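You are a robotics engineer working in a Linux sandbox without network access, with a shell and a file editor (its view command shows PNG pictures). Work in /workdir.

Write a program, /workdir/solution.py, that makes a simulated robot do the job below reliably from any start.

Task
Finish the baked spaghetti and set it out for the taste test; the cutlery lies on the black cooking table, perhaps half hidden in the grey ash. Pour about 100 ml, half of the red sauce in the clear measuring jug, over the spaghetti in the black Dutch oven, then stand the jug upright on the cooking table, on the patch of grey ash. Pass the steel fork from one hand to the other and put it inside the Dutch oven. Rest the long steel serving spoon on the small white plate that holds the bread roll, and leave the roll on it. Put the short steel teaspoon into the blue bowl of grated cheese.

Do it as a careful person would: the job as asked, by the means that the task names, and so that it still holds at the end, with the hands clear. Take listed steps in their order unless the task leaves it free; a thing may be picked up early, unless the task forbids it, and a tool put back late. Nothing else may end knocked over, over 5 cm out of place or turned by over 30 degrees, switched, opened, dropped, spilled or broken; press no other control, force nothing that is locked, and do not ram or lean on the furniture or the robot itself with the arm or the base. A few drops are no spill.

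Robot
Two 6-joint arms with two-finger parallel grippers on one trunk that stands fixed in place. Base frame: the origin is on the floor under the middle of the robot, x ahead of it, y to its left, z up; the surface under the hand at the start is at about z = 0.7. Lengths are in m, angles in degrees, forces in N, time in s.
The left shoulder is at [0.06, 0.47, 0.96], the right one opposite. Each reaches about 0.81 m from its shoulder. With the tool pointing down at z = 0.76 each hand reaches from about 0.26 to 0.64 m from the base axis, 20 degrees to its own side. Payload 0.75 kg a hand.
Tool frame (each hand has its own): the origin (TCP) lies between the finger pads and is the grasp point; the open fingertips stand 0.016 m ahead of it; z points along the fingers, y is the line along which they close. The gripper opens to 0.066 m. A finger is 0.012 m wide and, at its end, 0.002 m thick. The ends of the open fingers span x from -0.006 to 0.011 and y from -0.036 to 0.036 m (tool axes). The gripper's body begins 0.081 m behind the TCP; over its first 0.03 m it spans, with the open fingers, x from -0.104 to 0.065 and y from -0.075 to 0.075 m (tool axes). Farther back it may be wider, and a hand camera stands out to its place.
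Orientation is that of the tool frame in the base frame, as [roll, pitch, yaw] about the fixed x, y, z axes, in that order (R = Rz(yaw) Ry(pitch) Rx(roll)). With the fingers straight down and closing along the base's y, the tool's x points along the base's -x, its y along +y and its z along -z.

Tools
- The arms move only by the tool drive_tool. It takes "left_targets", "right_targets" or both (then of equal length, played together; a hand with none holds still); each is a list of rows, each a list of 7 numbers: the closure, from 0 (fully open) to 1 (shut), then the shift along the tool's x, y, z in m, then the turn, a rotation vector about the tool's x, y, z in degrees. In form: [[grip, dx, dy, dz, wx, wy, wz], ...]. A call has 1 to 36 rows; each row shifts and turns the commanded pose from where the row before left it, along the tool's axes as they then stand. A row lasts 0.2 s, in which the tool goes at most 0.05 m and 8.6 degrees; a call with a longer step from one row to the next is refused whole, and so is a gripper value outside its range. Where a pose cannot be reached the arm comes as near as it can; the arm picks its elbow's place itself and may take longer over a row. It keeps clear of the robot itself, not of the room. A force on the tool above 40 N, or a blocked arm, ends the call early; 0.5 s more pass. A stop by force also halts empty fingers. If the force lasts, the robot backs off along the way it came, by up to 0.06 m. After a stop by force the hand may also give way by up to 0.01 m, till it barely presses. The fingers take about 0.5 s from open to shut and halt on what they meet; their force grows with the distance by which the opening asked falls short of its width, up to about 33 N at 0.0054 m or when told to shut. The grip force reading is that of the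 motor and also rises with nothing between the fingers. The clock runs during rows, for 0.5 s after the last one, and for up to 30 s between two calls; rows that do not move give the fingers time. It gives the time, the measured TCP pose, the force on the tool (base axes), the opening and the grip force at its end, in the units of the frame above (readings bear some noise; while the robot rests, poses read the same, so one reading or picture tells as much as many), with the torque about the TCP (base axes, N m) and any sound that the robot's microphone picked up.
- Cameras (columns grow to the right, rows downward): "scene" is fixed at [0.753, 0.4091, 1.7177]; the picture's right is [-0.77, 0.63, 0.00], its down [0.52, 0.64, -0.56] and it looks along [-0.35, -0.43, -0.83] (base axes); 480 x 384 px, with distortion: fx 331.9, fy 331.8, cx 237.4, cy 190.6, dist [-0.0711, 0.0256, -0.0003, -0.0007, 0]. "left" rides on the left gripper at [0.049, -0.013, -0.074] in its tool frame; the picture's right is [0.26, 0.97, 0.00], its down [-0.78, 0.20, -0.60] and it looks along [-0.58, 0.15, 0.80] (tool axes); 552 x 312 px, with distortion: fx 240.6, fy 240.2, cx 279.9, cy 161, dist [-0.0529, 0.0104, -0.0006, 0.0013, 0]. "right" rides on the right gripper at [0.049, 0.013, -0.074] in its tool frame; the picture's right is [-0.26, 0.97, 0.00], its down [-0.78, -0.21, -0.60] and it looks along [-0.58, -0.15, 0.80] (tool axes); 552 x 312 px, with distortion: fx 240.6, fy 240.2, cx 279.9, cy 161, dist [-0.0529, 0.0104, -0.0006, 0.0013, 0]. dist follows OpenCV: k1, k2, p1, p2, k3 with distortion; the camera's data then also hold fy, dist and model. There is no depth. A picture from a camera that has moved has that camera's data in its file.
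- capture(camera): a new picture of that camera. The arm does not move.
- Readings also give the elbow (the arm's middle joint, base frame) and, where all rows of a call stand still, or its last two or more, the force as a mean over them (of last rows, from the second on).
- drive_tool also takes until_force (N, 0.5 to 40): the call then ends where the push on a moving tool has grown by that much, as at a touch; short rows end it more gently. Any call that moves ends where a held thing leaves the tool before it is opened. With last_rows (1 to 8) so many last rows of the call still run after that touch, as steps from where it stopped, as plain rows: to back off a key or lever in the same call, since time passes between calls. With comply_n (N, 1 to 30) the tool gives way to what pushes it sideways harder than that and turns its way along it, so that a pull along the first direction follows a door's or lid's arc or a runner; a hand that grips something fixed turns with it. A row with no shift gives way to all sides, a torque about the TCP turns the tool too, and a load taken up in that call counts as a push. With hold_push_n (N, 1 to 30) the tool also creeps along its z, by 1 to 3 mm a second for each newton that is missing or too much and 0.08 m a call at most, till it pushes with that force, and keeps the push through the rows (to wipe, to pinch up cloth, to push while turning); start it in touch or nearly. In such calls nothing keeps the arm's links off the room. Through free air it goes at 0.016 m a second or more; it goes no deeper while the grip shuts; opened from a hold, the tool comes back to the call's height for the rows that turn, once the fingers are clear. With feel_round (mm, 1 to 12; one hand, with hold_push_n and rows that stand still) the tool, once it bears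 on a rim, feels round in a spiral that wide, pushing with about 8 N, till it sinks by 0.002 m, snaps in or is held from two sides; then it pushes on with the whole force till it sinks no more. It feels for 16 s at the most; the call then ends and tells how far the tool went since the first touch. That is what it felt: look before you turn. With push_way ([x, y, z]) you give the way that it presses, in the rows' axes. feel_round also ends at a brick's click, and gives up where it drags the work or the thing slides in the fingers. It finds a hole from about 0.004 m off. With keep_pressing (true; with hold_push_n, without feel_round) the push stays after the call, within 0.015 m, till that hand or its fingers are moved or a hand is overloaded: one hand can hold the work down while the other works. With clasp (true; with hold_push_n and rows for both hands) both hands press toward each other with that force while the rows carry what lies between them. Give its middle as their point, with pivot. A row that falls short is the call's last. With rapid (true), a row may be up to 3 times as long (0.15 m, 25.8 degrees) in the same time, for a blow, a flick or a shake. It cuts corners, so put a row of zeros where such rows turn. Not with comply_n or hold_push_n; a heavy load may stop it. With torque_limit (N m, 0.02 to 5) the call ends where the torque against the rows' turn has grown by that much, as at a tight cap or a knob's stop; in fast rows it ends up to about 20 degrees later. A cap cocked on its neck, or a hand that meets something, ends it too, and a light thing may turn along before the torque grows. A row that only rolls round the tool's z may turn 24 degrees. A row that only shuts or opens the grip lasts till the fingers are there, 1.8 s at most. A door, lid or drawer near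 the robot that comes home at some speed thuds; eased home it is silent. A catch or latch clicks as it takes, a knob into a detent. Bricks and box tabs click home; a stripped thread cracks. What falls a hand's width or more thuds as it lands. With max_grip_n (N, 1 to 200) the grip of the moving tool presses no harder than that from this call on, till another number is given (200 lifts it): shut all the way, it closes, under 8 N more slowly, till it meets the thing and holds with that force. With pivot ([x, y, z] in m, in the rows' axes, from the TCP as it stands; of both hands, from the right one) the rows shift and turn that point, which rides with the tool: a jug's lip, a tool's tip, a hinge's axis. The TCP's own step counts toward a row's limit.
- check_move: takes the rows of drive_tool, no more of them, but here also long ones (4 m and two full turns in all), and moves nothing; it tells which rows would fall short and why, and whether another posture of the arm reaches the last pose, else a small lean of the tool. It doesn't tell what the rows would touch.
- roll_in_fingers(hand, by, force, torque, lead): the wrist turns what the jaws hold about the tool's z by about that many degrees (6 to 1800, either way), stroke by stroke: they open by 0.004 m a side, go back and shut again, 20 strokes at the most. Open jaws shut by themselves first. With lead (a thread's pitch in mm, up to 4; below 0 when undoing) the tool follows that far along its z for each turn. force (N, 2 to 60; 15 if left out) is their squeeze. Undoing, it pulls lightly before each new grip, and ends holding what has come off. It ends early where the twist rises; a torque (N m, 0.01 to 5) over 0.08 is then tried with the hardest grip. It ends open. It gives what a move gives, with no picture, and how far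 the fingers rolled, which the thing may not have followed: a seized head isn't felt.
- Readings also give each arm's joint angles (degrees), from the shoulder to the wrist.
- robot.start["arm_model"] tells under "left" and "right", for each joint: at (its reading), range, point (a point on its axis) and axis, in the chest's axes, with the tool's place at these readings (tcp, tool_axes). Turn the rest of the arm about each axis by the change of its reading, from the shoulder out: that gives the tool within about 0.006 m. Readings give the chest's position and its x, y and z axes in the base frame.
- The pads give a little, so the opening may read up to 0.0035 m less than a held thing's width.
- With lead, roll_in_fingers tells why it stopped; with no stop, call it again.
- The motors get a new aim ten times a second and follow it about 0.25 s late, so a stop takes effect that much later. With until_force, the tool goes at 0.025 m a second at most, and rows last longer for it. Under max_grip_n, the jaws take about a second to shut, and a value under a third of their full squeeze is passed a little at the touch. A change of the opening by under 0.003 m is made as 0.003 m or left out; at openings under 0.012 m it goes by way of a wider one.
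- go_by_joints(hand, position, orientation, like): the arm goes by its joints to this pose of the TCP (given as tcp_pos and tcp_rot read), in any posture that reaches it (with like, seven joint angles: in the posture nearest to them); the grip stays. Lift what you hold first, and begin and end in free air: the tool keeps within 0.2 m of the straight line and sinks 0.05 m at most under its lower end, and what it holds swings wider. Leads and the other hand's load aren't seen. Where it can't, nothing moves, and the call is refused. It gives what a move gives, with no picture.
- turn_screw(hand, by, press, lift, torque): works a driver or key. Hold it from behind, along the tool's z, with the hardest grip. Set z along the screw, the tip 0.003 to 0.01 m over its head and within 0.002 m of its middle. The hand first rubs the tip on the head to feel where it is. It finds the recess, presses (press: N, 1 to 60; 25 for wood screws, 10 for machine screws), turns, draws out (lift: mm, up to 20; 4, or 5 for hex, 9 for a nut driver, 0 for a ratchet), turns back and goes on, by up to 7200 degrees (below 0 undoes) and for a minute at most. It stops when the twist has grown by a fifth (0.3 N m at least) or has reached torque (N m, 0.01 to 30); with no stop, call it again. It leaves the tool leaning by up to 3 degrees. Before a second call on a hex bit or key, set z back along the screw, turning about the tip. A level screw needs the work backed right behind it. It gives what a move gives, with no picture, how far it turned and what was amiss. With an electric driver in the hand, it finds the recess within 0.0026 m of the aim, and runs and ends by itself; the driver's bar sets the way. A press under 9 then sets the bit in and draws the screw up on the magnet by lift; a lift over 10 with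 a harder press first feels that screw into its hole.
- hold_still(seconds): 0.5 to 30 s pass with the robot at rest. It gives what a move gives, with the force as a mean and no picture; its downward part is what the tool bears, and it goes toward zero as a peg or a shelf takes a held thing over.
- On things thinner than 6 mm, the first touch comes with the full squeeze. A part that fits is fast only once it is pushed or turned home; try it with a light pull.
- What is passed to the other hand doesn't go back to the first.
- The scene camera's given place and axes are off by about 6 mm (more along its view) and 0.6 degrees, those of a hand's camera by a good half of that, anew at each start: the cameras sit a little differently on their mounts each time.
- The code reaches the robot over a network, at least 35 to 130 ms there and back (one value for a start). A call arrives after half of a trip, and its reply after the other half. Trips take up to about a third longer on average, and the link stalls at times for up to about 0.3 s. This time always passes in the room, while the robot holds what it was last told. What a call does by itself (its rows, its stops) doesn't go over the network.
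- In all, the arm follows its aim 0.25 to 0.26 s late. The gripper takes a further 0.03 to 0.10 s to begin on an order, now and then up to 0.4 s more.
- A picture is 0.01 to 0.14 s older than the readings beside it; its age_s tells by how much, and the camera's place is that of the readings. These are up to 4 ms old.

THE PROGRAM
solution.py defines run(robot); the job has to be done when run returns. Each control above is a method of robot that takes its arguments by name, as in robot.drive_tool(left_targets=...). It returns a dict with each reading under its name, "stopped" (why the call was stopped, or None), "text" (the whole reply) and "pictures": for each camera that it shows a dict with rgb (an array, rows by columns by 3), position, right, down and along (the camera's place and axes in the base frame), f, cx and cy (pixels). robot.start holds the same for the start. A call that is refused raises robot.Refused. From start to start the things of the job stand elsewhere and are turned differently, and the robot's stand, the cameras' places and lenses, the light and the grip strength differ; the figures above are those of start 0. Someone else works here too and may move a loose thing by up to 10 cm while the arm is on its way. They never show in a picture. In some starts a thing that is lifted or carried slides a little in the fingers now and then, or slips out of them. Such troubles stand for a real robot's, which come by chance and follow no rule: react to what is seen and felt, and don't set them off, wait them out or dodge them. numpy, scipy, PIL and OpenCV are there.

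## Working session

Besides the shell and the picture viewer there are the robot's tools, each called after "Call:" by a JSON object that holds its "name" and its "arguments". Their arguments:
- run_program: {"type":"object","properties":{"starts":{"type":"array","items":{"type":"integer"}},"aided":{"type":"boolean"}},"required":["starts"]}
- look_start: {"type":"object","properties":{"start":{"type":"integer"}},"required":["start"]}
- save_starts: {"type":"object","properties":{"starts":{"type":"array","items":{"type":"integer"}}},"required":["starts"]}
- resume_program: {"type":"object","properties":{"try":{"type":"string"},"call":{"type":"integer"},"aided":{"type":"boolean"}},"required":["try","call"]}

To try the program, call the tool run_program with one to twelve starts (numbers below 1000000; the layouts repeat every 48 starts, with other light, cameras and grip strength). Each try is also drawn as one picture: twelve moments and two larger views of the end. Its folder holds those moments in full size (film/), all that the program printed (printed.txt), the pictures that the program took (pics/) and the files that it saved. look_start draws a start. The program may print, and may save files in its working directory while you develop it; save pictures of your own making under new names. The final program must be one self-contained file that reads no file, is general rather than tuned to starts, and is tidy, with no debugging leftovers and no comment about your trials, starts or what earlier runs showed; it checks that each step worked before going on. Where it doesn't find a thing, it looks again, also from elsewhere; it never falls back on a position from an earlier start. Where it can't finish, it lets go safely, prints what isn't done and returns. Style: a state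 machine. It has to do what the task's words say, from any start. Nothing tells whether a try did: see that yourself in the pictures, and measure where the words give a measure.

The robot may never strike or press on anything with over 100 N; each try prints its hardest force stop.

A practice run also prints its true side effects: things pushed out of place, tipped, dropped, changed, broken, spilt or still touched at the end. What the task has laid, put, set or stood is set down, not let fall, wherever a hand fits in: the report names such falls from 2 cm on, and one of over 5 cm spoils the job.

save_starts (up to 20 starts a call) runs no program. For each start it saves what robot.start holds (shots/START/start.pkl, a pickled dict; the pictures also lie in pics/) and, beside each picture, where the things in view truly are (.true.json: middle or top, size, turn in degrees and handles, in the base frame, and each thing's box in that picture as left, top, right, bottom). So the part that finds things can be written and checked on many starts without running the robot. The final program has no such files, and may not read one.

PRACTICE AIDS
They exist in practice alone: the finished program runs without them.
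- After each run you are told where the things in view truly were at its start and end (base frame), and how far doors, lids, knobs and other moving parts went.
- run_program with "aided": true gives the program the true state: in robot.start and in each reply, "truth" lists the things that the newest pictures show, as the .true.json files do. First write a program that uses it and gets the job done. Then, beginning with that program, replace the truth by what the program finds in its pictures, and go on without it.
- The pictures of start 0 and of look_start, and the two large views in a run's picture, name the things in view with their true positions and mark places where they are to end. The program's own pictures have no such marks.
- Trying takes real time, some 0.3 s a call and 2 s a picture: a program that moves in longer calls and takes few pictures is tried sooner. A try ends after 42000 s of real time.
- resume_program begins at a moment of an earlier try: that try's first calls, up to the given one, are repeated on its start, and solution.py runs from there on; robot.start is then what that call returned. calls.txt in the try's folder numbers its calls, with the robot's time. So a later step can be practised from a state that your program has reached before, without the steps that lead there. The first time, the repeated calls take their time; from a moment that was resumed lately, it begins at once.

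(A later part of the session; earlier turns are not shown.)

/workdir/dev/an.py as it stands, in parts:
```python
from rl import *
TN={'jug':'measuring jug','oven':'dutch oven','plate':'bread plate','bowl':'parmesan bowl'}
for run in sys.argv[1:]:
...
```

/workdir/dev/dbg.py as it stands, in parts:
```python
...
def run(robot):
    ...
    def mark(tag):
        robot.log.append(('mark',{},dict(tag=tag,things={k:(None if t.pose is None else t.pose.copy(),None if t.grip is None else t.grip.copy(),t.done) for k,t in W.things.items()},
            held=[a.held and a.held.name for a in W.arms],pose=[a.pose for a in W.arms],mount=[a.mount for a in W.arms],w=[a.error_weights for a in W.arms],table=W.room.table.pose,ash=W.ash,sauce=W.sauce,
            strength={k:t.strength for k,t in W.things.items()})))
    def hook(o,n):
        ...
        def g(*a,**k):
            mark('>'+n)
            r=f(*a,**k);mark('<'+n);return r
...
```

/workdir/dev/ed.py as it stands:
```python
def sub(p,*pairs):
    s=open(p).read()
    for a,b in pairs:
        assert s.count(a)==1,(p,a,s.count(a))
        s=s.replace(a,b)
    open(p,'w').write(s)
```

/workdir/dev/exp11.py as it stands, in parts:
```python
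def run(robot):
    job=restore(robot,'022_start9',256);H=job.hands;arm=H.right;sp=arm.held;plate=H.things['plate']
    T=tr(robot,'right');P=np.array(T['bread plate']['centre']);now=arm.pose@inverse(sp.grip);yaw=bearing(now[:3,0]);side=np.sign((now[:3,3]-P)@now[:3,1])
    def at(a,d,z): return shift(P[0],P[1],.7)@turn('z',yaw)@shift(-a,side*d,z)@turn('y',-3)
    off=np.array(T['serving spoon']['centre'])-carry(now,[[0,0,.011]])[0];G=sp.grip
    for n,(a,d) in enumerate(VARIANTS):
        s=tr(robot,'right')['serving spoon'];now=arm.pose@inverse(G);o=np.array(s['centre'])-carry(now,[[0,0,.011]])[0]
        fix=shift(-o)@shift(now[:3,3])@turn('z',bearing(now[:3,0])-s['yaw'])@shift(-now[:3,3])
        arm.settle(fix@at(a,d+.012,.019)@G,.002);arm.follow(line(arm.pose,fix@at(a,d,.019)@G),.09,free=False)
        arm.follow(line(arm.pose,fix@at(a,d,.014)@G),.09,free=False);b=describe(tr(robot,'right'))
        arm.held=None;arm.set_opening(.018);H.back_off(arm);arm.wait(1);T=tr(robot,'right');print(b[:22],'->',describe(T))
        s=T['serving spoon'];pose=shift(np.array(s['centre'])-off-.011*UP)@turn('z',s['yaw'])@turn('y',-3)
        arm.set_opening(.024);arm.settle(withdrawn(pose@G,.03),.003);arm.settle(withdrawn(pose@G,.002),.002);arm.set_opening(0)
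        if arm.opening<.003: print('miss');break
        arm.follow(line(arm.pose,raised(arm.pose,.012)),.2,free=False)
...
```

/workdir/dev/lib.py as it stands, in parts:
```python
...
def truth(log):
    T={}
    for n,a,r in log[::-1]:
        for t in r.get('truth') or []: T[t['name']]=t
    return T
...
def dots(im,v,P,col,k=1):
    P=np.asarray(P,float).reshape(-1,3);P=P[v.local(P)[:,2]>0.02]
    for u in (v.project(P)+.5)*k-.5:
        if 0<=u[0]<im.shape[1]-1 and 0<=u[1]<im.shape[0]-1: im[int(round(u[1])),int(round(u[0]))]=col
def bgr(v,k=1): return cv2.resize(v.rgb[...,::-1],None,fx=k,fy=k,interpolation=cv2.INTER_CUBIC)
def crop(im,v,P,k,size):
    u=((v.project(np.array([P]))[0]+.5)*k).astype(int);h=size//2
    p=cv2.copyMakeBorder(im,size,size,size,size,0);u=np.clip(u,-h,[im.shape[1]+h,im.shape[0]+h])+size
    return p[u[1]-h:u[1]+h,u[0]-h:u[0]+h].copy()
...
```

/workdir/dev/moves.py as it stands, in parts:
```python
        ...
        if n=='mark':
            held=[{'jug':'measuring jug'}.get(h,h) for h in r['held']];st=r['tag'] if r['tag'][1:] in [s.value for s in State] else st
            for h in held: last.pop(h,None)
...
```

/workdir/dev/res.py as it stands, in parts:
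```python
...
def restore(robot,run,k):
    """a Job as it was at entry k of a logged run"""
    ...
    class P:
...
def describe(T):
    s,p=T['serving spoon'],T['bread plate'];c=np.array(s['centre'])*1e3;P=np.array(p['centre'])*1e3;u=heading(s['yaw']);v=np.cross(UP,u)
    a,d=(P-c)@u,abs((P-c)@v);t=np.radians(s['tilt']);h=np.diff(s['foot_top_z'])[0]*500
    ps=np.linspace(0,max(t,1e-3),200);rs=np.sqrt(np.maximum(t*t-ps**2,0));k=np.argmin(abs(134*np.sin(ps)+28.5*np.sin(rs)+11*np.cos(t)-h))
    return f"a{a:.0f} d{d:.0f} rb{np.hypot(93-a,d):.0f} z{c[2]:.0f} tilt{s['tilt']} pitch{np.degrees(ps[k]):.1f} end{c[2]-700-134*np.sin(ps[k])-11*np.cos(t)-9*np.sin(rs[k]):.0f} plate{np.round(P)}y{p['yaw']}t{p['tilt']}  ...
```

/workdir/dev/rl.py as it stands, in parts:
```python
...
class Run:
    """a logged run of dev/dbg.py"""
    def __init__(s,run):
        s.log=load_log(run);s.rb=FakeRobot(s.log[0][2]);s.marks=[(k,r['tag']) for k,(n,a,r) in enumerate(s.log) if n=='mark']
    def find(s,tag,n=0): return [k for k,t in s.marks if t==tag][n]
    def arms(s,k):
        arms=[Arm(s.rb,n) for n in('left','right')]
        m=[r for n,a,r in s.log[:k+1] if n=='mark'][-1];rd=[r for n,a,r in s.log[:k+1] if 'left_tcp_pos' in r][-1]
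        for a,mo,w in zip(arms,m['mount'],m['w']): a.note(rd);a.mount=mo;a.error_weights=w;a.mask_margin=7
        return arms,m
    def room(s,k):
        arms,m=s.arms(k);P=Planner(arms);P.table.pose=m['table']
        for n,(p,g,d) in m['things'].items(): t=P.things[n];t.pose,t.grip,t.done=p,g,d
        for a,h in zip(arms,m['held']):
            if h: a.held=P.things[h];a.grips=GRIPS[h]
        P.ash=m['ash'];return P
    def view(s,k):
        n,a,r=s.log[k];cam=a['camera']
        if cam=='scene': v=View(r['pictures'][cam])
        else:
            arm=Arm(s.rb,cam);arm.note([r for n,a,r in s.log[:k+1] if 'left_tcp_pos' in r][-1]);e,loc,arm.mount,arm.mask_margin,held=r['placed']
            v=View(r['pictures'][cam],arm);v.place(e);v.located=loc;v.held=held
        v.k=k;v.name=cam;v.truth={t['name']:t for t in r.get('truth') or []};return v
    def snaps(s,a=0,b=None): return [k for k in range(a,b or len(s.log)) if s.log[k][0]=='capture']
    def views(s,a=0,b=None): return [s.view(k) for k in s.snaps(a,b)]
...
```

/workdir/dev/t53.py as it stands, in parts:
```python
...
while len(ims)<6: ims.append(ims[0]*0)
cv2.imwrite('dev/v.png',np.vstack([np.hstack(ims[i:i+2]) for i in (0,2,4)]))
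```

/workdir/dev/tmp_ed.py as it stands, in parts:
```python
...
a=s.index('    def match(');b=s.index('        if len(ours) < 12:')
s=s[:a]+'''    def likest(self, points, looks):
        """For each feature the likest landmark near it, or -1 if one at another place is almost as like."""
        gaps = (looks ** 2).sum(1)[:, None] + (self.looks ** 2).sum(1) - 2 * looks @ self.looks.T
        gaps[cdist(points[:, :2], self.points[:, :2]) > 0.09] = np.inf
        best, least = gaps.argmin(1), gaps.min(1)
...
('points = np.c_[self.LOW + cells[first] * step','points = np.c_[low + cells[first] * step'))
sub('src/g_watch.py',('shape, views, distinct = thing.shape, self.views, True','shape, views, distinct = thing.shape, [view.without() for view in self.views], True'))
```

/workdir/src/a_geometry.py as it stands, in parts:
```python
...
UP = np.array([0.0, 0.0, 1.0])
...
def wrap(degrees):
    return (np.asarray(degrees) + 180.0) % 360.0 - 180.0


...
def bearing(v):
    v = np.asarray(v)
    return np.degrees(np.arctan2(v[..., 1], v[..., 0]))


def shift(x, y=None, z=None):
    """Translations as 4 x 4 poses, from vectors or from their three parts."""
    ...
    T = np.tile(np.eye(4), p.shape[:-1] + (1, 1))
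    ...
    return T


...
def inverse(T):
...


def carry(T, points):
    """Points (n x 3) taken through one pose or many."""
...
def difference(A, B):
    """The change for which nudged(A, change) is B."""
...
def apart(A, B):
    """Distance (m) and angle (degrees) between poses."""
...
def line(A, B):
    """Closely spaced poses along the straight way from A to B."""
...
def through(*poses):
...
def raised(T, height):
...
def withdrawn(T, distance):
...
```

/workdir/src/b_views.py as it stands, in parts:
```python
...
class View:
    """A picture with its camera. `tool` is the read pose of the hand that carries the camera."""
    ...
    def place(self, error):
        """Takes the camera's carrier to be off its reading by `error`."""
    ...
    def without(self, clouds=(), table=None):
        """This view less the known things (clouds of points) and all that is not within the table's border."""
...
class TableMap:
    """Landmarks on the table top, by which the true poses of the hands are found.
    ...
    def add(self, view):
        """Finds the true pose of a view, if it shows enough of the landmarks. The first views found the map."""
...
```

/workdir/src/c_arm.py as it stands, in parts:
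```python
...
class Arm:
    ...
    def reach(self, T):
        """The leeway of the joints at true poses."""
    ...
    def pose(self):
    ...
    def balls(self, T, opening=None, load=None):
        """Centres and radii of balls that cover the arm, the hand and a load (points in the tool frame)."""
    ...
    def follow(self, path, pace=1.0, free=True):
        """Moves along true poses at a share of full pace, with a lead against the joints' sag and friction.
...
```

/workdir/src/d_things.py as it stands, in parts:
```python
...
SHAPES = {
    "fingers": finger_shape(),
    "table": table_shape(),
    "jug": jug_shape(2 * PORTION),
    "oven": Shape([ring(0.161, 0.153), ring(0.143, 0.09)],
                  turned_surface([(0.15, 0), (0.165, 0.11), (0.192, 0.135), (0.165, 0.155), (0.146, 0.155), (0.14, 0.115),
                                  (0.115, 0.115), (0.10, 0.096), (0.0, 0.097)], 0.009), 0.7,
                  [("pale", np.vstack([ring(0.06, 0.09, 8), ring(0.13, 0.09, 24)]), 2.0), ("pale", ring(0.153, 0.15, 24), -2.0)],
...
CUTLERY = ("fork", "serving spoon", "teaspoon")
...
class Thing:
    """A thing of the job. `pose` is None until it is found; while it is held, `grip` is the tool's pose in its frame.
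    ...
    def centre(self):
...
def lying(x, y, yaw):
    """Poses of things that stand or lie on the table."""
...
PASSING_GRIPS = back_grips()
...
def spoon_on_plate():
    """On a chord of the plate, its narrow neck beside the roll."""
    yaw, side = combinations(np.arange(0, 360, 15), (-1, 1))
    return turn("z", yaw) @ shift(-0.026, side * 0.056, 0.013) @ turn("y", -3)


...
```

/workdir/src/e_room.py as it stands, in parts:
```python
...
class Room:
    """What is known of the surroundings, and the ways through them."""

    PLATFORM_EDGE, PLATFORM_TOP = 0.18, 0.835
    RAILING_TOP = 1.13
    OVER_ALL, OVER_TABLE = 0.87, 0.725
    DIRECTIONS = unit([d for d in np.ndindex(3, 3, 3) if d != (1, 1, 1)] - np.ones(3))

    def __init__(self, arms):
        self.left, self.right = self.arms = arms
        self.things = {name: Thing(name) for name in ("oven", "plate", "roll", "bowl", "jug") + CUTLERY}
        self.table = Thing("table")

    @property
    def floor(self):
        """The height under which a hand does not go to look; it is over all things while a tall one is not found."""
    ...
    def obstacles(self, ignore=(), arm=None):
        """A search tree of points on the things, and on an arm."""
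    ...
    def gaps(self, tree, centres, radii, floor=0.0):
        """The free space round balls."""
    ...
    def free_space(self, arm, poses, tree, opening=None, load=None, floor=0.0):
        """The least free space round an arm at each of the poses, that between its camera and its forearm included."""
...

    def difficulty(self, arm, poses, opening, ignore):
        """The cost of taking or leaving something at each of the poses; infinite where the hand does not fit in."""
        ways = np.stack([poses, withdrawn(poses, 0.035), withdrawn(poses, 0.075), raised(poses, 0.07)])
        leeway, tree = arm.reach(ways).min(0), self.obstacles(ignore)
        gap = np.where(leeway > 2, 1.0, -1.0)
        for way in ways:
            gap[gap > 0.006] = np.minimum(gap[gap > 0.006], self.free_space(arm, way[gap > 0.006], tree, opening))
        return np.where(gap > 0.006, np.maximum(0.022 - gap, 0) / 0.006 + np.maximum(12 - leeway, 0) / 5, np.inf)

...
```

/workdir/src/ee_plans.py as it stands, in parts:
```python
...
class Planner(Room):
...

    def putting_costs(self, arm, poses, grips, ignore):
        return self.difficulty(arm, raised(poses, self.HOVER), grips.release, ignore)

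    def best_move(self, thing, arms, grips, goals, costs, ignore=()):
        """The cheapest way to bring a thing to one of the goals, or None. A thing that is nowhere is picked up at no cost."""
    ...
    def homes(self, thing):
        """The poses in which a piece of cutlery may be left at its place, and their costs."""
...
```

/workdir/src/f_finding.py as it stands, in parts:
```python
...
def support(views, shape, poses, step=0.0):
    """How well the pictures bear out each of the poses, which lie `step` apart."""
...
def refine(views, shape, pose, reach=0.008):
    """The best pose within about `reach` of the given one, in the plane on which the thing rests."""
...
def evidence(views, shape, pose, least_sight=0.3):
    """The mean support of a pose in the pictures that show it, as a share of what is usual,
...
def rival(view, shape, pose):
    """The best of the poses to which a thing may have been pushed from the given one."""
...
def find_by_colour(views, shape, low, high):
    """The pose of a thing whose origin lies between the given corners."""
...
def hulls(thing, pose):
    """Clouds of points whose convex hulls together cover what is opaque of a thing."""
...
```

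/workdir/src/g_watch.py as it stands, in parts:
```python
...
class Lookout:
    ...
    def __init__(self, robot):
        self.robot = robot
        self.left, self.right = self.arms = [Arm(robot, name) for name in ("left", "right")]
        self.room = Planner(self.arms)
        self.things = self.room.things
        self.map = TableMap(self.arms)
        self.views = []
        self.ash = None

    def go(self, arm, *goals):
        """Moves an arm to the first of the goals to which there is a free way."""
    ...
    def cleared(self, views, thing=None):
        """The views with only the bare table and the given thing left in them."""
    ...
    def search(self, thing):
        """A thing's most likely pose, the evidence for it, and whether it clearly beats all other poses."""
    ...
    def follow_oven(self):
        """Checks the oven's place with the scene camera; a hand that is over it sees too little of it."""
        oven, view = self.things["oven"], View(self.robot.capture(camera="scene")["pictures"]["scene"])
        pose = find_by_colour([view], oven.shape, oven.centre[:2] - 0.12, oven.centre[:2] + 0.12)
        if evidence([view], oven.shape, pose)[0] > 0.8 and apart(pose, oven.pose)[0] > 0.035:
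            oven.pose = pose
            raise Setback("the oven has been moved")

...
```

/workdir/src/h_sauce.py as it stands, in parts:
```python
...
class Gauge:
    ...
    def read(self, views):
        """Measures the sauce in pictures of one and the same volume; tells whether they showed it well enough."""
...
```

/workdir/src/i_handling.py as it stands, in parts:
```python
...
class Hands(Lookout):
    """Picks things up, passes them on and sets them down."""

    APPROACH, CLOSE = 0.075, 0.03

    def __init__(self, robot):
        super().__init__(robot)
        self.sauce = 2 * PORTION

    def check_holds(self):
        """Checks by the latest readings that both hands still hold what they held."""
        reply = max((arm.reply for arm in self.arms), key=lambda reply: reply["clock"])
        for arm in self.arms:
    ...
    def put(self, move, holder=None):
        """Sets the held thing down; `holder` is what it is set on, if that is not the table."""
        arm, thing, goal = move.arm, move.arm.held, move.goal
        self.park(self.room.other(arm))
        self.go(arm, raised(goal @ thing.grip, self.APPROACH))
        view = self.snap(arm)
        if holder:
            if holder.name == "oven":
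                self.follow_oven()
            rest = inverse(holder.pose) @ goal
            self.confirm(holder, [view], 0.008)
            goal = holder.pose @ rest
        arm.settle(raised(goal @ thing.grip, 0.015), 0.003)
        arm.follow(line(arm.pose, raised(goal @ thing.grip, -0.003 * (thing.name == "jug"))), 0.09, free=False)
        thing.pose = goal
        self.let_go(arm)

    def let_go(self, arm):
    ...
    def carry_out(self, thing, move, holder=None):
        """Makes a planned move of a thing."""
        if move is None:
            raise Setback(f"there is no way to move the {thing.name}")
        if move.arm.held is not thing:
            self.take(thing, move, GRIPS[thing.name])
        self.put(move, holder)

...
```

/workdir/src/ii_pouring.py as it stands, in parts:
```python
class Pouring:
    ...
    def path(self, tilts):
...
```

```bash
cd /workdir && export OMP_NUM_THREADS=1 OPENBLAS_NUM_THREADS=1
cat > /tmp/e4.py <<'EOF'
import sys; sys.path.insert(0,'dev')
from ed import sub
sub('src/d_things.py',
 ('''    """On a chord of the plate, its narrow neck beside the roll."""''','''    """On a chord of the plate, its narrow neck beside the roll; from there it is slid farther in."""'''),
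 ("shift(-0.026, side * 0.056, 0.013)","shift(-0.020, side * 0.057, 0.014)"))
sub('src/i_handling.py',
 ("    APPROACH, CLOSE = 0.075, 0.03\n","    APPROACH, CLOSE, NUDGE = 0.075, 0.03, 0.015\n"),
 ("""        arm.follow(line(arm.pose, raised(goal @ thing.grip, -0.003 * (thing.name == "jug"))), 0.09, free=False)
        thing.pose = goal
        self.let_go(arm)
""","""        if holder is self.things["plate"]:
            goal = self.slide_in(arm, goal)
        arm.follow(line(arm.pose, raised(goal @ thing.grip, -0.003 * (thing.name == "jug"))), 0.09, free=False)
        thing.pose = goal
        self.let_go(arm)

    def slide_in(self, arm, pose):
        \"\"\"Moves the spoon sideways, just above the plate, to where it cannot slide off the rim, and returns that pose.
        This nudges the roll aside.\"\"\"
        plate, roll, across = self.things["plate"], self.things["roll"], pose[:3, 1]
        nudge = shift(self.NUDGE * across * np.sign((plate.centre - pose[:3, 3]) @ across))
        above = raised(pose @ arm.held.grip, 0.005)
        arm.follow(through(arm.pose, above, nudge @ above), 0.09, free=False)
        roll.pose = nudge @ roll.pose
        return nudge @ pose
"""))
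s=open('dev/dbg.py').read()
s=s.replace("strength={k:t.strength","lag=[a.lag.copy() for a in W.arms],strength={k:t.strength")
open('dev/dbg.py','w').write(s)
EOF
python3 /tmp/e4.py; cat > dev/t56.py <<'EOF'
from rl import *
np.set_printoptions(precision=1,suppress=True,linewidth=220)
for run in sys.argv[1:]:
    R=Run(run);k=R.find('>lay_cutlery');P=R.room(k);f=P.things['fork'];arm=P.right;P.fork_passed=True
    goals,costs=P.homes(f);T=raised(goals@f.grip,P.HOVER);ways=np.stack([T,withdrawn(T,.035),withdrawn(T,.075),raised(T,.07)]);lee=arm.reach(ways).min(0);tree=P.obstacles((f,))
    gap=np.min([P.free_space(arm,w,tree,.022) for w in ways],0);gap[lee<=2]=-1;b=gap.argmax()
    c,r=arm.balls(T[b],.022);g=P.gaps(tree,c,r);d=[min(np.abs(difference(G,f.grip)[:3]).sum()+apart(G,f.grip)[1] for G in PASSING_GRIPS.poses)];G=min(PASSING_GRIPS.poses,key=lambda G:apart(G,f.grip)[0]+apart(G,f.grip)[1])
    print(run,'gap',round(gap[b]*1e3,1),'lee',lee[b].round(),'n',(lee>2).sum(),'ball',(carry(inverse(T[b]),c[g.argmin()][None])[0]*1e3),'offset',(inverse(G)@f.grip)[:3,3]*1e3,'grip x',(G[0,3]*1e3).round())
EOF
python3 dev/t56.py 022_start{5,8,11,3,10,1,13,29}
```

```text
022_start5 gap 5.6 lee 26.0 n 32 ball [  5.3 -13.8  13. ] offset [-0.3  0.   2.3] grip x -44.0
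022_start8 gap 5.7 lee 31.0 n 32 ball [ 5.3 13.8 13. ] offset [-0.3  0.   2.1] grip x -44.0
022_start11 gap 5.8 lee 24.0 n 34 ball [ 5.3 13.8 13. ] offset [1.1 0.  1.1] grip x -44.0
022_start3 gap 7.5 lee 26.0 n 34 ball [  5.3 -13.8  13. ] offset [ 0.5  0.  -0.6] grip x -44.0
022_start10 gap 6.9 lee 27.0 n 32 ball [ 5.3 13.8 13. ] offset [-0.5  0.   0.7] grip x -44.0
022_start1 gap 8.9 lee 28.0 n 34 ball [  5.3 -13.8  13. ] offset [ 0.5  0.  -2.2] grip x -44.0
022_start13 gap 7.9 lee 23.0 n 34 ball [  5.3 -13.8  13. ] offset [ 0.2  0.  -0.9] grip x -44.0
022_start29 gap 11.3 lee 32.0 n 32 ball [  5.3 -13.8  13. ] offset [ 1.5  0.  -1.5] grip x -64.0
```

```bash
cd /workdir && export OMP_NUM_THREADS=1 OPENBLAS_NUM_THREADS=1 && cat > /tmp/e5.py <<'EOF'
import sys; sys.path.insert(0,'dev')
from ed import sub
sub('src/d_things.py',("(0.10, 0.096), (0.0, 0.097)]","(0.10, 0.088), (0.0, 0.098)]"))
sub('src/e_room.py',
 ("""        self.table = Thing("table")

""","""        self.table = Thing("table")
        self.margin = 0.006

"""),
 ("""    def difficulty(self, arm, poses, opening, ignore):
        \"\"\"The cost of taking or leaving something at each of the poses; infinite where the hand does not fit in.\"\"\"
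""","""    def difficulty(self, arm, poses, opening, ignore, strictness=1.0):
        \"\"\"The cost of taking or leaving something at each of the poses; infinite where the hand does not fit in.\"\"\"
        margin = self.margin * strictness
"""),
 ("""        gap = np.where(leeway > 2, 1.0, -1.0)
        for way in ways:
            gap[gap > 0.006] = np.minimum(gap[gap > 0.006], self.free_space(arm, way[gap > 0.006], tree, opening))
        return np.where(gap > 0.006,""","""        gap = np.where(leeway > 330 * margin, 1.0, -1.0)
        for way in ways:
            gap[gap > margin] = np.minimum(gap[gap > margin], self.free_space(arm, way[gap > margin], tree, opening))
        return np.where(gap > margin,"""))
sub('src/ee_plans.py',
 ("""    def putting_costs(self, arm, poses, grips, ignore):
        return self.difficulty(arm, raised(poses, self.HOVER), grips.release, ignore)
""","""    def putting_costs(self, arm, poses, grips, ignore):
        \"\"\"A thing that is in the hand already may sit a little otherwise than planned, so it is allowed less room.\"\"\"
        return self.difficulty(arm, raised(poses, self.HOVER), grips.release, ignore, 0.4 if arm.held is ignore[0] else 1.0)
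"""))
sub('src/i_handling.py',
 ("""        \"\"\"Makes a planned move of a thing.\"\"\"
        if move is None:
""","""        \"\"\"Makes a planned move of a thing. If there is none, further plans make do with less room.\"\"\"
        if move is None:
            self.room.margin /= 2
"""))
EOF
python3 /tmp/e5.py; cat > dev/t57.py <<'EOF'
from rl import *
TN={'jug':'measuring jug','oven':'dutch oven','plate':'bread plate','bowl':'parmesan bowl'}
run,name,tag,n=sys.argv[1],sys.argv[2],sys.argv[3],int(sys.argv[4])
R=Run(run);a=R.find('>'+tag,n);b=[k for k,t in R.marks if k>a and t[1:] in [s.value for s in State]][0];H=Hands(R.rb);H.room=R.room(b);H.things=H.room.things
V=[v for v in R.views(a,b) if v.name!='scene'];t=[v.truth[TN.get(name,name)] for v in V if TN.get(name,name) in v.truth][0];th=H.things[name];th.pose=None
true=lying(*t['centre'][:2],t.get('yaw') or 0)@shift(-.015*(name=='jug'),0,0);print(t,len(V))
for m in range(int(sys.argv[5]),len(V)+1):
    H.views=V[:m];p,s,d=H.search(th);W=H.cleared(H.views,th) if name in CUTLERY else H.views;q=refine(W,th.shape,true,.008)
    print(m,V[m-1].name[0],int(V[m-1].located),f'best {s:.2f} {d}',np.round(p[:2,3]*1e3),round(float(bearing(p[:3,0]))),'true',np.round(evidence(W,th.shape,q),2).tolist(),'last',np.round(evidence(W[-1:],th.shape,refine(W[-1:],th.shape,q,.004)),2).tolist())
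ims=[]
for v,w in list(zip(V,W))[-6:]:
    im=bgr(v);im=(im*(.5+.5*w.uncluttered[...,None])).astype(np.uint8);dots(im,v,carry(q,th.shape.outline),(0,255,0));ims.append(im)
while len(ims)<6: ims.append(ims[0]*0)
cv2.imwrite('dev/v.png',np.vstack([np.hstack(ims[i:i+2]) for i in (0,2,4)]))
EOF
python3 dev/t57.py 022_start7 "serving spoon" survey 0 11
```

```text
{'name': 'serving spoon', 'centre': [0.41, 0.11, 0.711], 'size': [0.268, 0.057, 0.021], 'yaw': 0.0, 'tilt': 0, 'foot_top_z': [0.7, 0.722], 'handles': [[0.373, 0.11, 0.71]]} 19
11 r 0 best 0.35 True [419. 116.] 1 true [0.35, 7.49] last [0.0, 0.0]
12 l 1 best 0.32 True [419. 116.] 1 true [0.32, 8.49] last [0.64, 1.0]
13 l 1 best 0.30 True [419. 116.] 1 true [0.34, 9.22] last [0.54, 0.81]
14 l 1 best 0.35 True [416. 112.] 0 true [0.35, 10.08] last [0.6, 0.86]
15 l 1 best 0.36 True [414. 112.] 0 true [0.36, 11.04] last [0.61, 0.97]
16 l 1 best 0.39 True [415. 113.] 0 true [0.39, 12.03] last [0.67, 1.0]
17 l 1 best 0.39 True [414. 112.] 0 true [0.38, 13.03] last [0.54, 0.99]
18 l 1 best 0.40 True [414. 112.] 0 true [0.4, 14.03] last [0.61, 1.0]
19 l 1 best 0.41 True [414. 112.] 0 true [0.41, 14.48] last [0.74, 0.45]
```

View /workdir/dev/v.png

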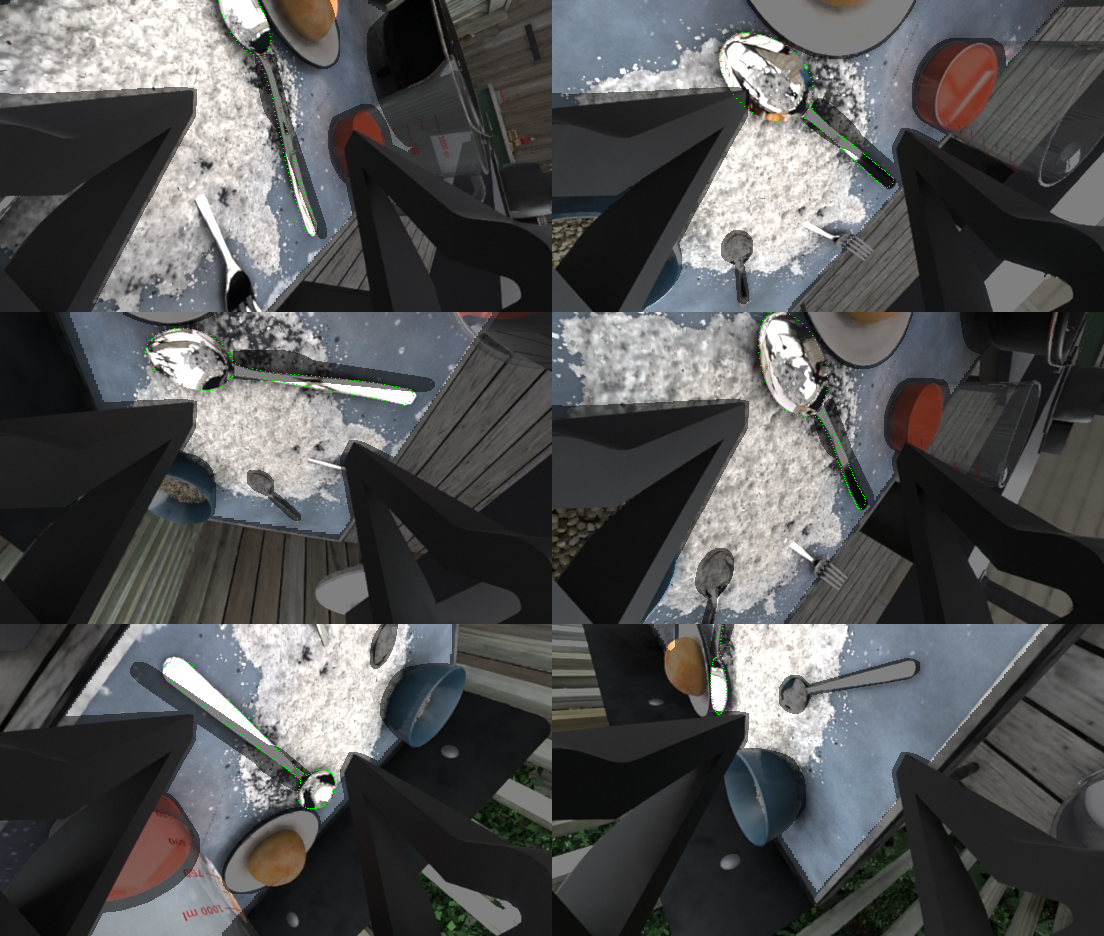

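```bash
cd /workdir && export OMP_NUM_THREADS=1 OPENBLAS_NUM_THREADS=1 && cat > /tmp/e6.py <<'EOF'
import sys; sys.path.insert(0,'dev')
from ed import sub
sub('src/e_room.py',
 ("""    RAILING_TOP = 1.13
""","""    RAILING_TOP = 1.13
    # Things are sought in this order, since a small outline also fits a part of a larger one.
    NAMES = ("oven", "plate", "roll", "bowl", "jug", "serving spoon", "fork", "teaspoon")
"""),
 ("""for name in ("oven", "plate", "roll", "bowl", "jug") + CUTLERY}""","for name in self.NAMES}"))
EOF
python3 /tmp/e6.py; cat > dev/t58.py <<'EOF'
from rl import *
TN={'jug':'measuring jug','oven':'dutch oven','plate':'bread plate','bowl':'parmesan bowl','roll':'bread roll'}
for run in sys.argv[1:]:
    R=Run(run);b=R.find('<survey');H=Hands(R.rb);H.room=R.room(b);H.things=H.room.things;V=R.views(0,b)[:11];T={}
    for v in V: T.update(v.truth)
    for v in V:
        a=H.room.arms[v.name=='right'];cam=v.pose;v.arm.mount=a.mount;v.place(difference(v.tool,cam@inverse(a.mount)))
    M=TableMap(H.room.arms)
    for v in V: v.arm=H.room.arms[v.name=='right'];M.add(v)
    H.views=V;o=run[4:].replace('start','')
    for t in H.things.values(): t.pose=None
    for n,th in H.things.items():
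        p,s,d=H.search(th);t=T.get(TN.get(n,n));th.pose=p
        e=np.linalg.norm(carry(p,[[.015*(n=='jug'),0,0]])[0,:2]-t['centre'][:2])*1e3 if t else -1;y=abs(wrap(bearing(p[:3,0])-t['yaw'])) if t and th.shape.lever else 0
        o+=f" {n[:2]}{s:.2f}{'' if d else '?'}"+(f"[{e:.0f},{y:.0f}]" if e>12 or y>6 else '')
    print(o,flush=True)
EOF
(python3 dev/t58.py 022_start{3,5,7,9,10,29,41,1,8,11} > /tmp/a.txt & python3 dev/t58.py 022_start{13,14} 021_start{18,2,4,6,26} 019_start{0,12,23,36} > /tmp/b.txt; wait); cat /tmp/a.txt /tmp/b.txt
```

```text
3 ov1.04[24,0] pl0.90 ro0.73 bo1.09 ju1.02? se1.20 fo0.70 te1.18
5 ov0.80 pl0.94 ro0.84 bo1.07 ju1.08? se1.13 fo1.07 te0.96
7 ov0.90[17,0] pl0.96 ro0.91[13,0] bo0.94 ju0.92 se1.17 fo0.56? te0.91
9 ov0.72 pl0.87 ro0.73 bo0.78 ju0.92 se1.12 fo1.57 te1.01
10 ov0.88 pl0.71 ro0.74 bo0.41 ju0.76 se0.92 fo0.60 te0.76
29 ov0.77[13,0] pl1.04 ro0.92 bo0.87 ju0.98? se1.10 fo0.88 te0.77
41 ov0.92[21,0] pl0.87 ro0.89 bo0.92[13,0] ju0.84 se0.85 fo1.01 te0.78
1 ov0.95 pl0.91 ro0.80 bo1.09 ju1.05 se1.00 fo0.88 te0.91?
8 ov1.05 pl0.80 ro0.72 bo0.83 ju0.97 se0.76 fo1.20 te1.39
11 ov1.03 pl0.86 ro0.80 bo0.98 ju0.95? se0.87 fo0.99 te0.70
13 ov0.79[20,0] pl1.00 ro0.87 bo1.24 ju0.85 se0.78? fo1.29 te1.09
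14 ov0.88[13,0] pl0.98 ro0.93 bo0.88 ju1.05? se0.75 fo1.04 te1.04
18 ov0.85[28,0] pl0.78 ro0.83 bo0.94 ju0.93? se1.10 fo1.09 te1.17
2 ov0.98[28,0] pl0.86 ro0.85 bo0.90 ju0.83? se1.09 fo1.03[12,0] te0.73[13,1]
4 ov0.96 pl0.77 ro0.78 bo0.96 ju0.94? se1.02 fo1.17 te1.22
6 ov0.29[541,0] pl0.56 ro0.64 bo0.95 ju0.22? se0.21?[238,178] fo0.18?[171,73] te0.21?
26 ov0.80[14,0] pl0.63 ro0.67 bo0.75 ju0.83? se0.96 fo1.02 te0.93
0 ov1.03 pl1.00 ro0.87 bo0.92 ju0.93? se1.16 fo1.07 te1.04
12 ov0.76[22,0] pl0.75 ro0.69 bo0.91 ju1.06 se1.13 fo0.49? te1.05
23 ov0.80[16,0] pl0.79 ro0.79 bo0.97 ju0.98 se1.08 fo1.07[12,1] te0.89[12,0]
36 ov0.73 pl0.84 ro0.74 bo0.89[13,0] ju0.97? se0.65? fo1.12[13,0] te0.79[16,1]
```

```bash
cd /workdir && export OMP_NUM_THREADS=1 OPENBLAS_NUM_THREADS=1 && cat > dev/t59.py <<'EOF'
from rl import *
sh=SHAPES['oven'];ims=[]
for run in sys.argv[1:]:
    R=Run(run);b=R.find('<survey');ov=R.log[b][2]['things']['oven'][0];t=[t for t in R.log[0][2]['truth'] if t['name']=='dutch oven'][0]['centre'];o=f'{run[9:]} n{len(R.snaps(0,b))} own{np.round((ov[:2,3]-t[:2])*1e3)}'
    for v in [View(R.log[0][2]['pictures']['scene'])]+[v for v in map(R.view,[k for k in R.snaps() if R.log[k][1]['camera']=='scene'])][:4]:
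        p=find_by_colour([v],sh,ov[:2,3]-.12,ov[:2,3]+.12);o+=f' | {np.round((p[:2,3]-t[:2])*1e3)} {evidence([v],sh,p)[0]:.2f}'
        if run[-3:] in('t14','t29','rt3') and len(ims)<12: im=bgr(v,2);dots(im,v,carry(p,sh.outline),(0,255,0),2);ims.append(crop(im,v,p[:3,3]+.1*UP,2,300))
    print(o)
while len(ims)<12: ims.append(ims[0]*0)
cv2.imwrite('dev/v.png',np.vstack([np.hstack(ims[i:i+4]) for i in (0,4,8)]))
EOF
python3 dev/t59.py 022_start{3,5,7,9,10,29,41,1,8,11,13,14} 021_start6
```

```text
3 n19 own[-18. -17.] | [-11. -28.] 1.52 | [ -8. -33.] 1.40 | [ -7. -33.] 1.38 | [-10. -29.] 1.36
5 n12 own[-4.  4.] | [  8. -10.] 1.34 | [11. -5.] 1.04
7 n19 own[ -8. -15.] | [8. 2.] 1.39 | [-5. 13.] 1.21
9 n11 own[9. 6.] | [20. -7.] 1.66 | [19. -7.] 1.50 | [19. -7.] 1.41
10 n16 own[-4.  8.] | [-13.   1.] 1.53 | [-10.  -3.] 1.35 | [-13.   3.] 1.22
29 n12 own[-11.   7.] | [19. -8.] 1.64 | [19. -9.] 1.45 | [ 24. -11.] 1.29 | [ 24. -10.] 1.50
41 n11 own[-17. -11.] | [6. 9.] 1.47 | [ -2. -10.] 0.96 | [6. 9.] 1.29
1 n11 own[-11.   3.] | [ 1. 16.] 1.36 | [ 1. 15.] 1.10 | [15. 23.] 1.23
8 n12 own[-9.  1.] | [10.  5.] 1.49 | [11.  5.] 1.09
11 n13 own[-7. -2.] | [-7. -5.] 1.42 | [-9. -6.] 1.20
13 n11 own[-3.  4.] | [ 16. -21.] 1.42 | [ 16. -21.] 1.33 | [ 18. -17.] 1.32
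14 n13 own[9. 6.] | [ -8. -10.] 1.47 | [-12. -26.] 1.06 | [ -9. -11.] 1.08 | [ -8. -10.] 1.14 | [-11. -28.] 1.17
6 n14 own[-8. -2.] | [11. -2.] 1.51 | [9. 0.] 1.13
```

View /workdir/dev/v.png

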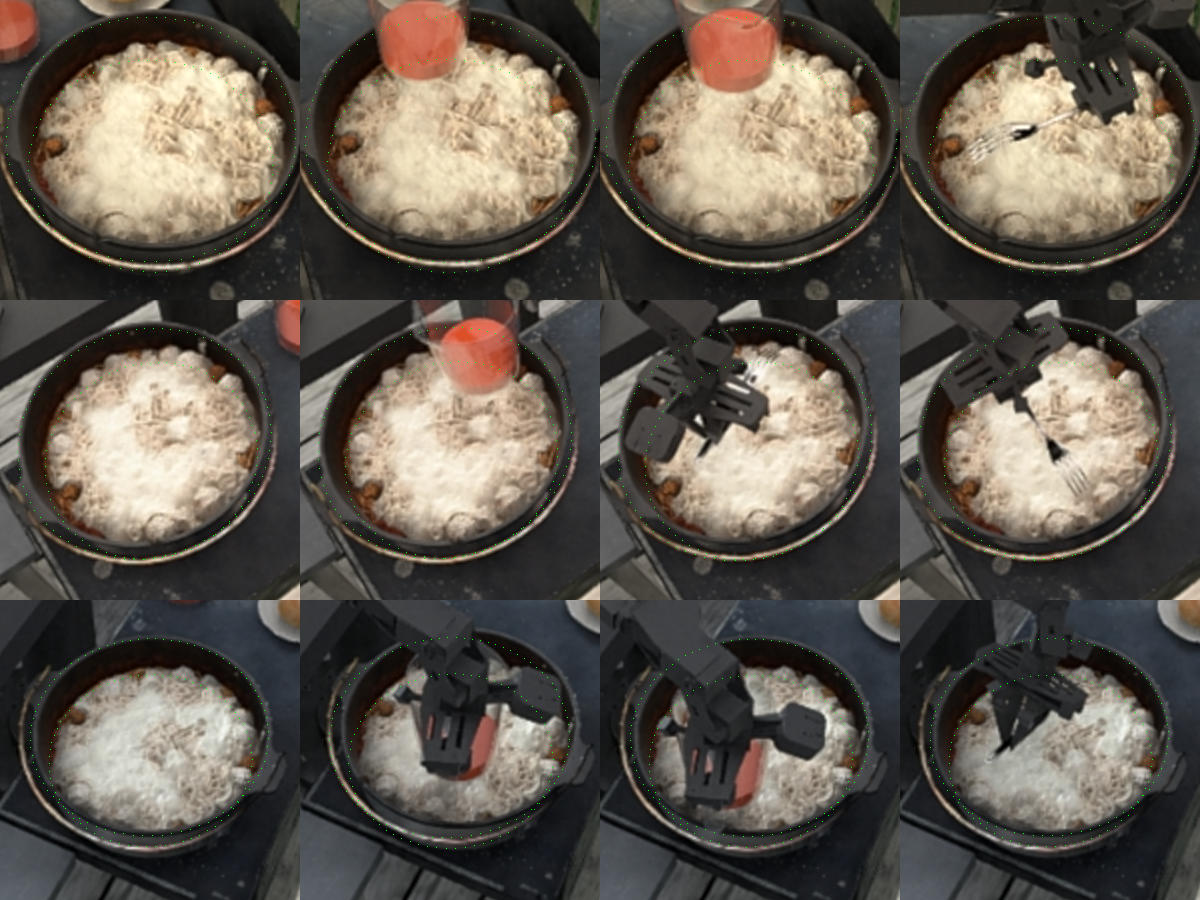

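```bash
cd /workdir && export OMP_NUM_THREADS=1 OPENBLAS_NUM_THREADS=1 && cat > /tmp/e7.py <<'EOF'
import sys; sys.path.insert(0,'dev')
from ed import sub
sub('src/g_watch.py',
 ("""        self.views = []
        self.ash = None
""","""        self.views = []
        self.scene = View(robot.start["pictures"]["scene"])
        self.ash = None
"""),
 ("""        pose = find_by_colour([view], oven.shape, oven.centre[:2] - 0.12, oven.centre[:2] + 0.12)
        if evidence([view], oven.shape, pose)[0] > 0.8 and apart(pose, oven.pose)[0] > 0.035:
            oven.pose = pose
""","""        before, now = (find_by_colour([v], oven.shape, oven.centre[:2] - 0.13, oven.centre[:2] + 0.13) for v in (self.scene, view))
        if evidence([view], oven.shape, now)[0] > 0.8 and apart(now, np.array([before, oven.pose]))[0].min() > 0.032:
            self.scene, oven.pose = view, now
"""))
EOF
python3 /tmp/e7.py; cat > dev/t60.py <<'EOF'
from rl import *
TN={'jug':'measuring jug','oven':'dutch oven','plate':'bread plate','bowl':'parmesan bowl','roll':'bread roll'}
res={};ims=[]
for run in sys.argv[1:]:
    R=Run(run);H=Hands(R.rb)
    for i,(k,t) in enumerate(R.marks):
        if t in('>take','>put'): cur=t;n=0
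        if t!='>confirm': continue
        a=R.log[k][2];k2,t2=R.marks[i+1];b=R.log[k2][2];failed=t2!='<confirm';n+=1
        if failed: b=R.log[R.marks[i+2][0]][2]
        name=[q for q in a['things'] if a['things'][q][0] is not None and (b['things'][q][0] is None or not np.array_equal(a['things'][q][0],b['things'][q][0]))]
        if not name: continue
        name=name[0];H.room=R.room(k);H.things=H.room.things;th=H.things[name];v=R.view([q for q in R.snaps(0,k) if R.log[q][1]['camera']!='scene'][-1]);sh=th.shape
        if v.held: v=v.without(hulls(H.things[v.held[0]],v.true_tool@inverse(v.held[1])))
        v=H.cleared([v],th)[0] if name in CUTLERY else v;q=refine([v],sh,th.pose,.01/n) if failed else b['things'][name][0]
        e,sg=evidence([v],sh,q);w=rival(v,sh,q);s1,s2=support([v],sh,np.array([q,w]));eye=np.linalg.norm(v.eye-carry(q,sh.outline).mean(0))
        row=(e/a['strength'][name],sg,s2/max(s1,1e-3),apart(q,w)[0]*1e3,evidence([v],sh,w)[0],apart(q,th.pose)[0]*1e3)
        tr=v.truth.get(TN.get(name,name));err=tr and np.round((carry(q,[[.015*(name=='jug'),0,0]])[0,:2]-tr['centre'][:2])*1e3)
        if failed:
            print(run[9:],name,v.name[0],n,int(v.located),'e%.2f sight%.2f ratio%.2f @%.0f e2 %.2f moved%.0f'%row,'err',err)
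            im=bgr(v);im=(im*(.6+.4*v.uncluttered[...,None])).astype(np.uint8);dots(im,v,carry(q,sh.outline),(0,255,0));dots(im,v,carry(w,sh.outline),(255,0,255));ims.append(im)
        else: res.setdefault((name,v.name[0] if name=='jug' else '',min(n,3)),[]).append(row)
for k,r in sorted(res.items()):
    r=np.array(r);print(k,len(r),'e min %.2f med %.2f'%(r[:,0].min(),np.median(r[:,0])),'sight %.2f-%.2f'%(r[:,1].min(),r[:,1].max()),'ratio',np.sort(r[:,2])[-3:].round(2).tolist(),'moved',np.sort(r[:,5])[-3:].round())
while len(ims)<8: ims.append(ims[0]*0)
cv2.imwrite('dev/v.png',np.vstack([np.hstack(ims[i:i+2]) for i in (0,2,4,6)]))
EOF
python3 dev/t60.py 022_start{5,29,1,11,41,3,9,10,8,13,14}
```

```text
5 jug l 4 1 e0.85 sight0.41 ratio1.16 @34 e2 0.61 moved1 err [-5. -0.]
29 jug l 3 1 e0.87 sight0.40 ratio1.16 @35 e2 0.62 moved2 err [-3.  3.]
1 jug r 3 1 e0.80 sight0.62 ratio1.01 @15 e2 0.89 moved4 err [-11.   7.]
11 jug r 3 1 e0.72 sight0.62 ratio1.22 @8 e2 0.88 moved2 err [ 4. -4.]
41 bowl l 1 0 e0.51 sight0.28 ratio1.72 @112 e2 0.24 moved7 err [ 6. -4.]
3 teaspoon l 2 1 e0.17 sight0.83 ratio4.65 @89 e2 1.64 moved6 err [-49.  73.]
14 serving spoon l 2 1 e0.15 sight0.48 ratio3.23 @75 e2 0.56 moved2 err [-71. -30.]
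14 oven r 1 0 e0.20 sight0.28 ratio6.93 @33 e2 1.09 moved15 err [ -9. -12.]
14 oven r 1 0 e0.16 sight0.22 ratio7.61 @63 e2 1.15 moved15 err [-19. -40.]
('bowl', '', 1) 7 e min 0.55 med 1.09 sight 0.35-0.57 ratio [0.85, 0.87, 0.89] moved [2. 3. 4.]
('fork', '', 1) 11 e min 1.24 med 1.54 sight 0.55-0.95 ratio [0.89, 0.9, 0.9] moved [2. 3. 4.]
('fork', '', 2) 11 e min 0.97 med 1.46 sight 0.56-0.82 ratio [0.94, 0.98, 1.02] moved [1. 2. 3.]
('fork', '', 3) 6 e min 0.82 med 1.18 sight 0.54-0.80 ratio [0.95, 0.97, 1.05] moved [1. 2. 2.]
('jug', 'l', 1) 14 e min 1.03 med 1.47 sight 0.34-0.82 ratio [0.94, 0.95, 0.98] moved [4. 4. 5.]
('jug', 'l', 2) 13 e min 0.94 med 1.27 sight 0.32-0.82 ratio [0.94, 0.98, 1.01] moved [1. 1. 1.]
('jug', 'l', 3) 16 e min 0.84 med 1.02 sight 0.29-0.76 ratio [0.96, 0.98, 0.99] moved [1. 1. 2.]
('jug', 'r', 1) 13 e min 0.68 med 0.85 sight 0.60-0.92 ratio [0.75, 0.76, 0.93] moved [2. 2. 2.]
('jug', 'r', 2) 13 e min 0.57 med 0.77 sight 0.54-0.73 ratio [0.93, 0.98, 1.07] moved [1. 2. 2.]
('jug', 'r', 3) 10 e min 0.64 med 0.90 sight 0.60-0.64 ratio [0.93, 0.97, 1.25] moved [0. 0. 1.]
('oven', '', 1) 8 e min 0.24 med 1.11 sight 0.16-0.27 ratio [1.04, 1.81, 4.96] moved [ 8. 15. 15.]
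('plate', '', 1) 8 e min 0.57 med 0.94 sight 0.38-0.59 ratio [0.79, 0.82, 0.92] moved [1. 1. 5.]
('serving spoon', '', 1) 15 e min 0.82 med 1.24 sight 0.43-0.80 ratio [0.94, 0.95, 0.99] moved [3. 4. 7.]
('serving spoon', '', 2) 15 e min 0.71 med 1.19 sight 0.41-0.80 ratio [0.93, 0.97, 1.03] moved [1. 1. 4.]
('serving spoon', '', 3) 14 e min 0.59 med 1.14 sight 0.32-0.81 ratio [1.0, 1.09, 1.17] moved [1. 1. 3.]
('teaspoon', '', 1) 15 e min 0.71 med 1.66 sight 0.63-0.90 ratio [0.91, 0.95, 0.99] moved [3. 3. 3.]
('teaspoon', '', 2) 13 e min 0.68 med 1.50 sight 0.70-0.89 ratio [0.88, 0.93, 0.98] moved [2. 5. 6.]
('teaspoon', '', 3) 11 e min 1.16 med 1.35 sight 0.74-0.89 ratio [0.94, 0.96, 1.02] moved [1. 2. 5.]
```

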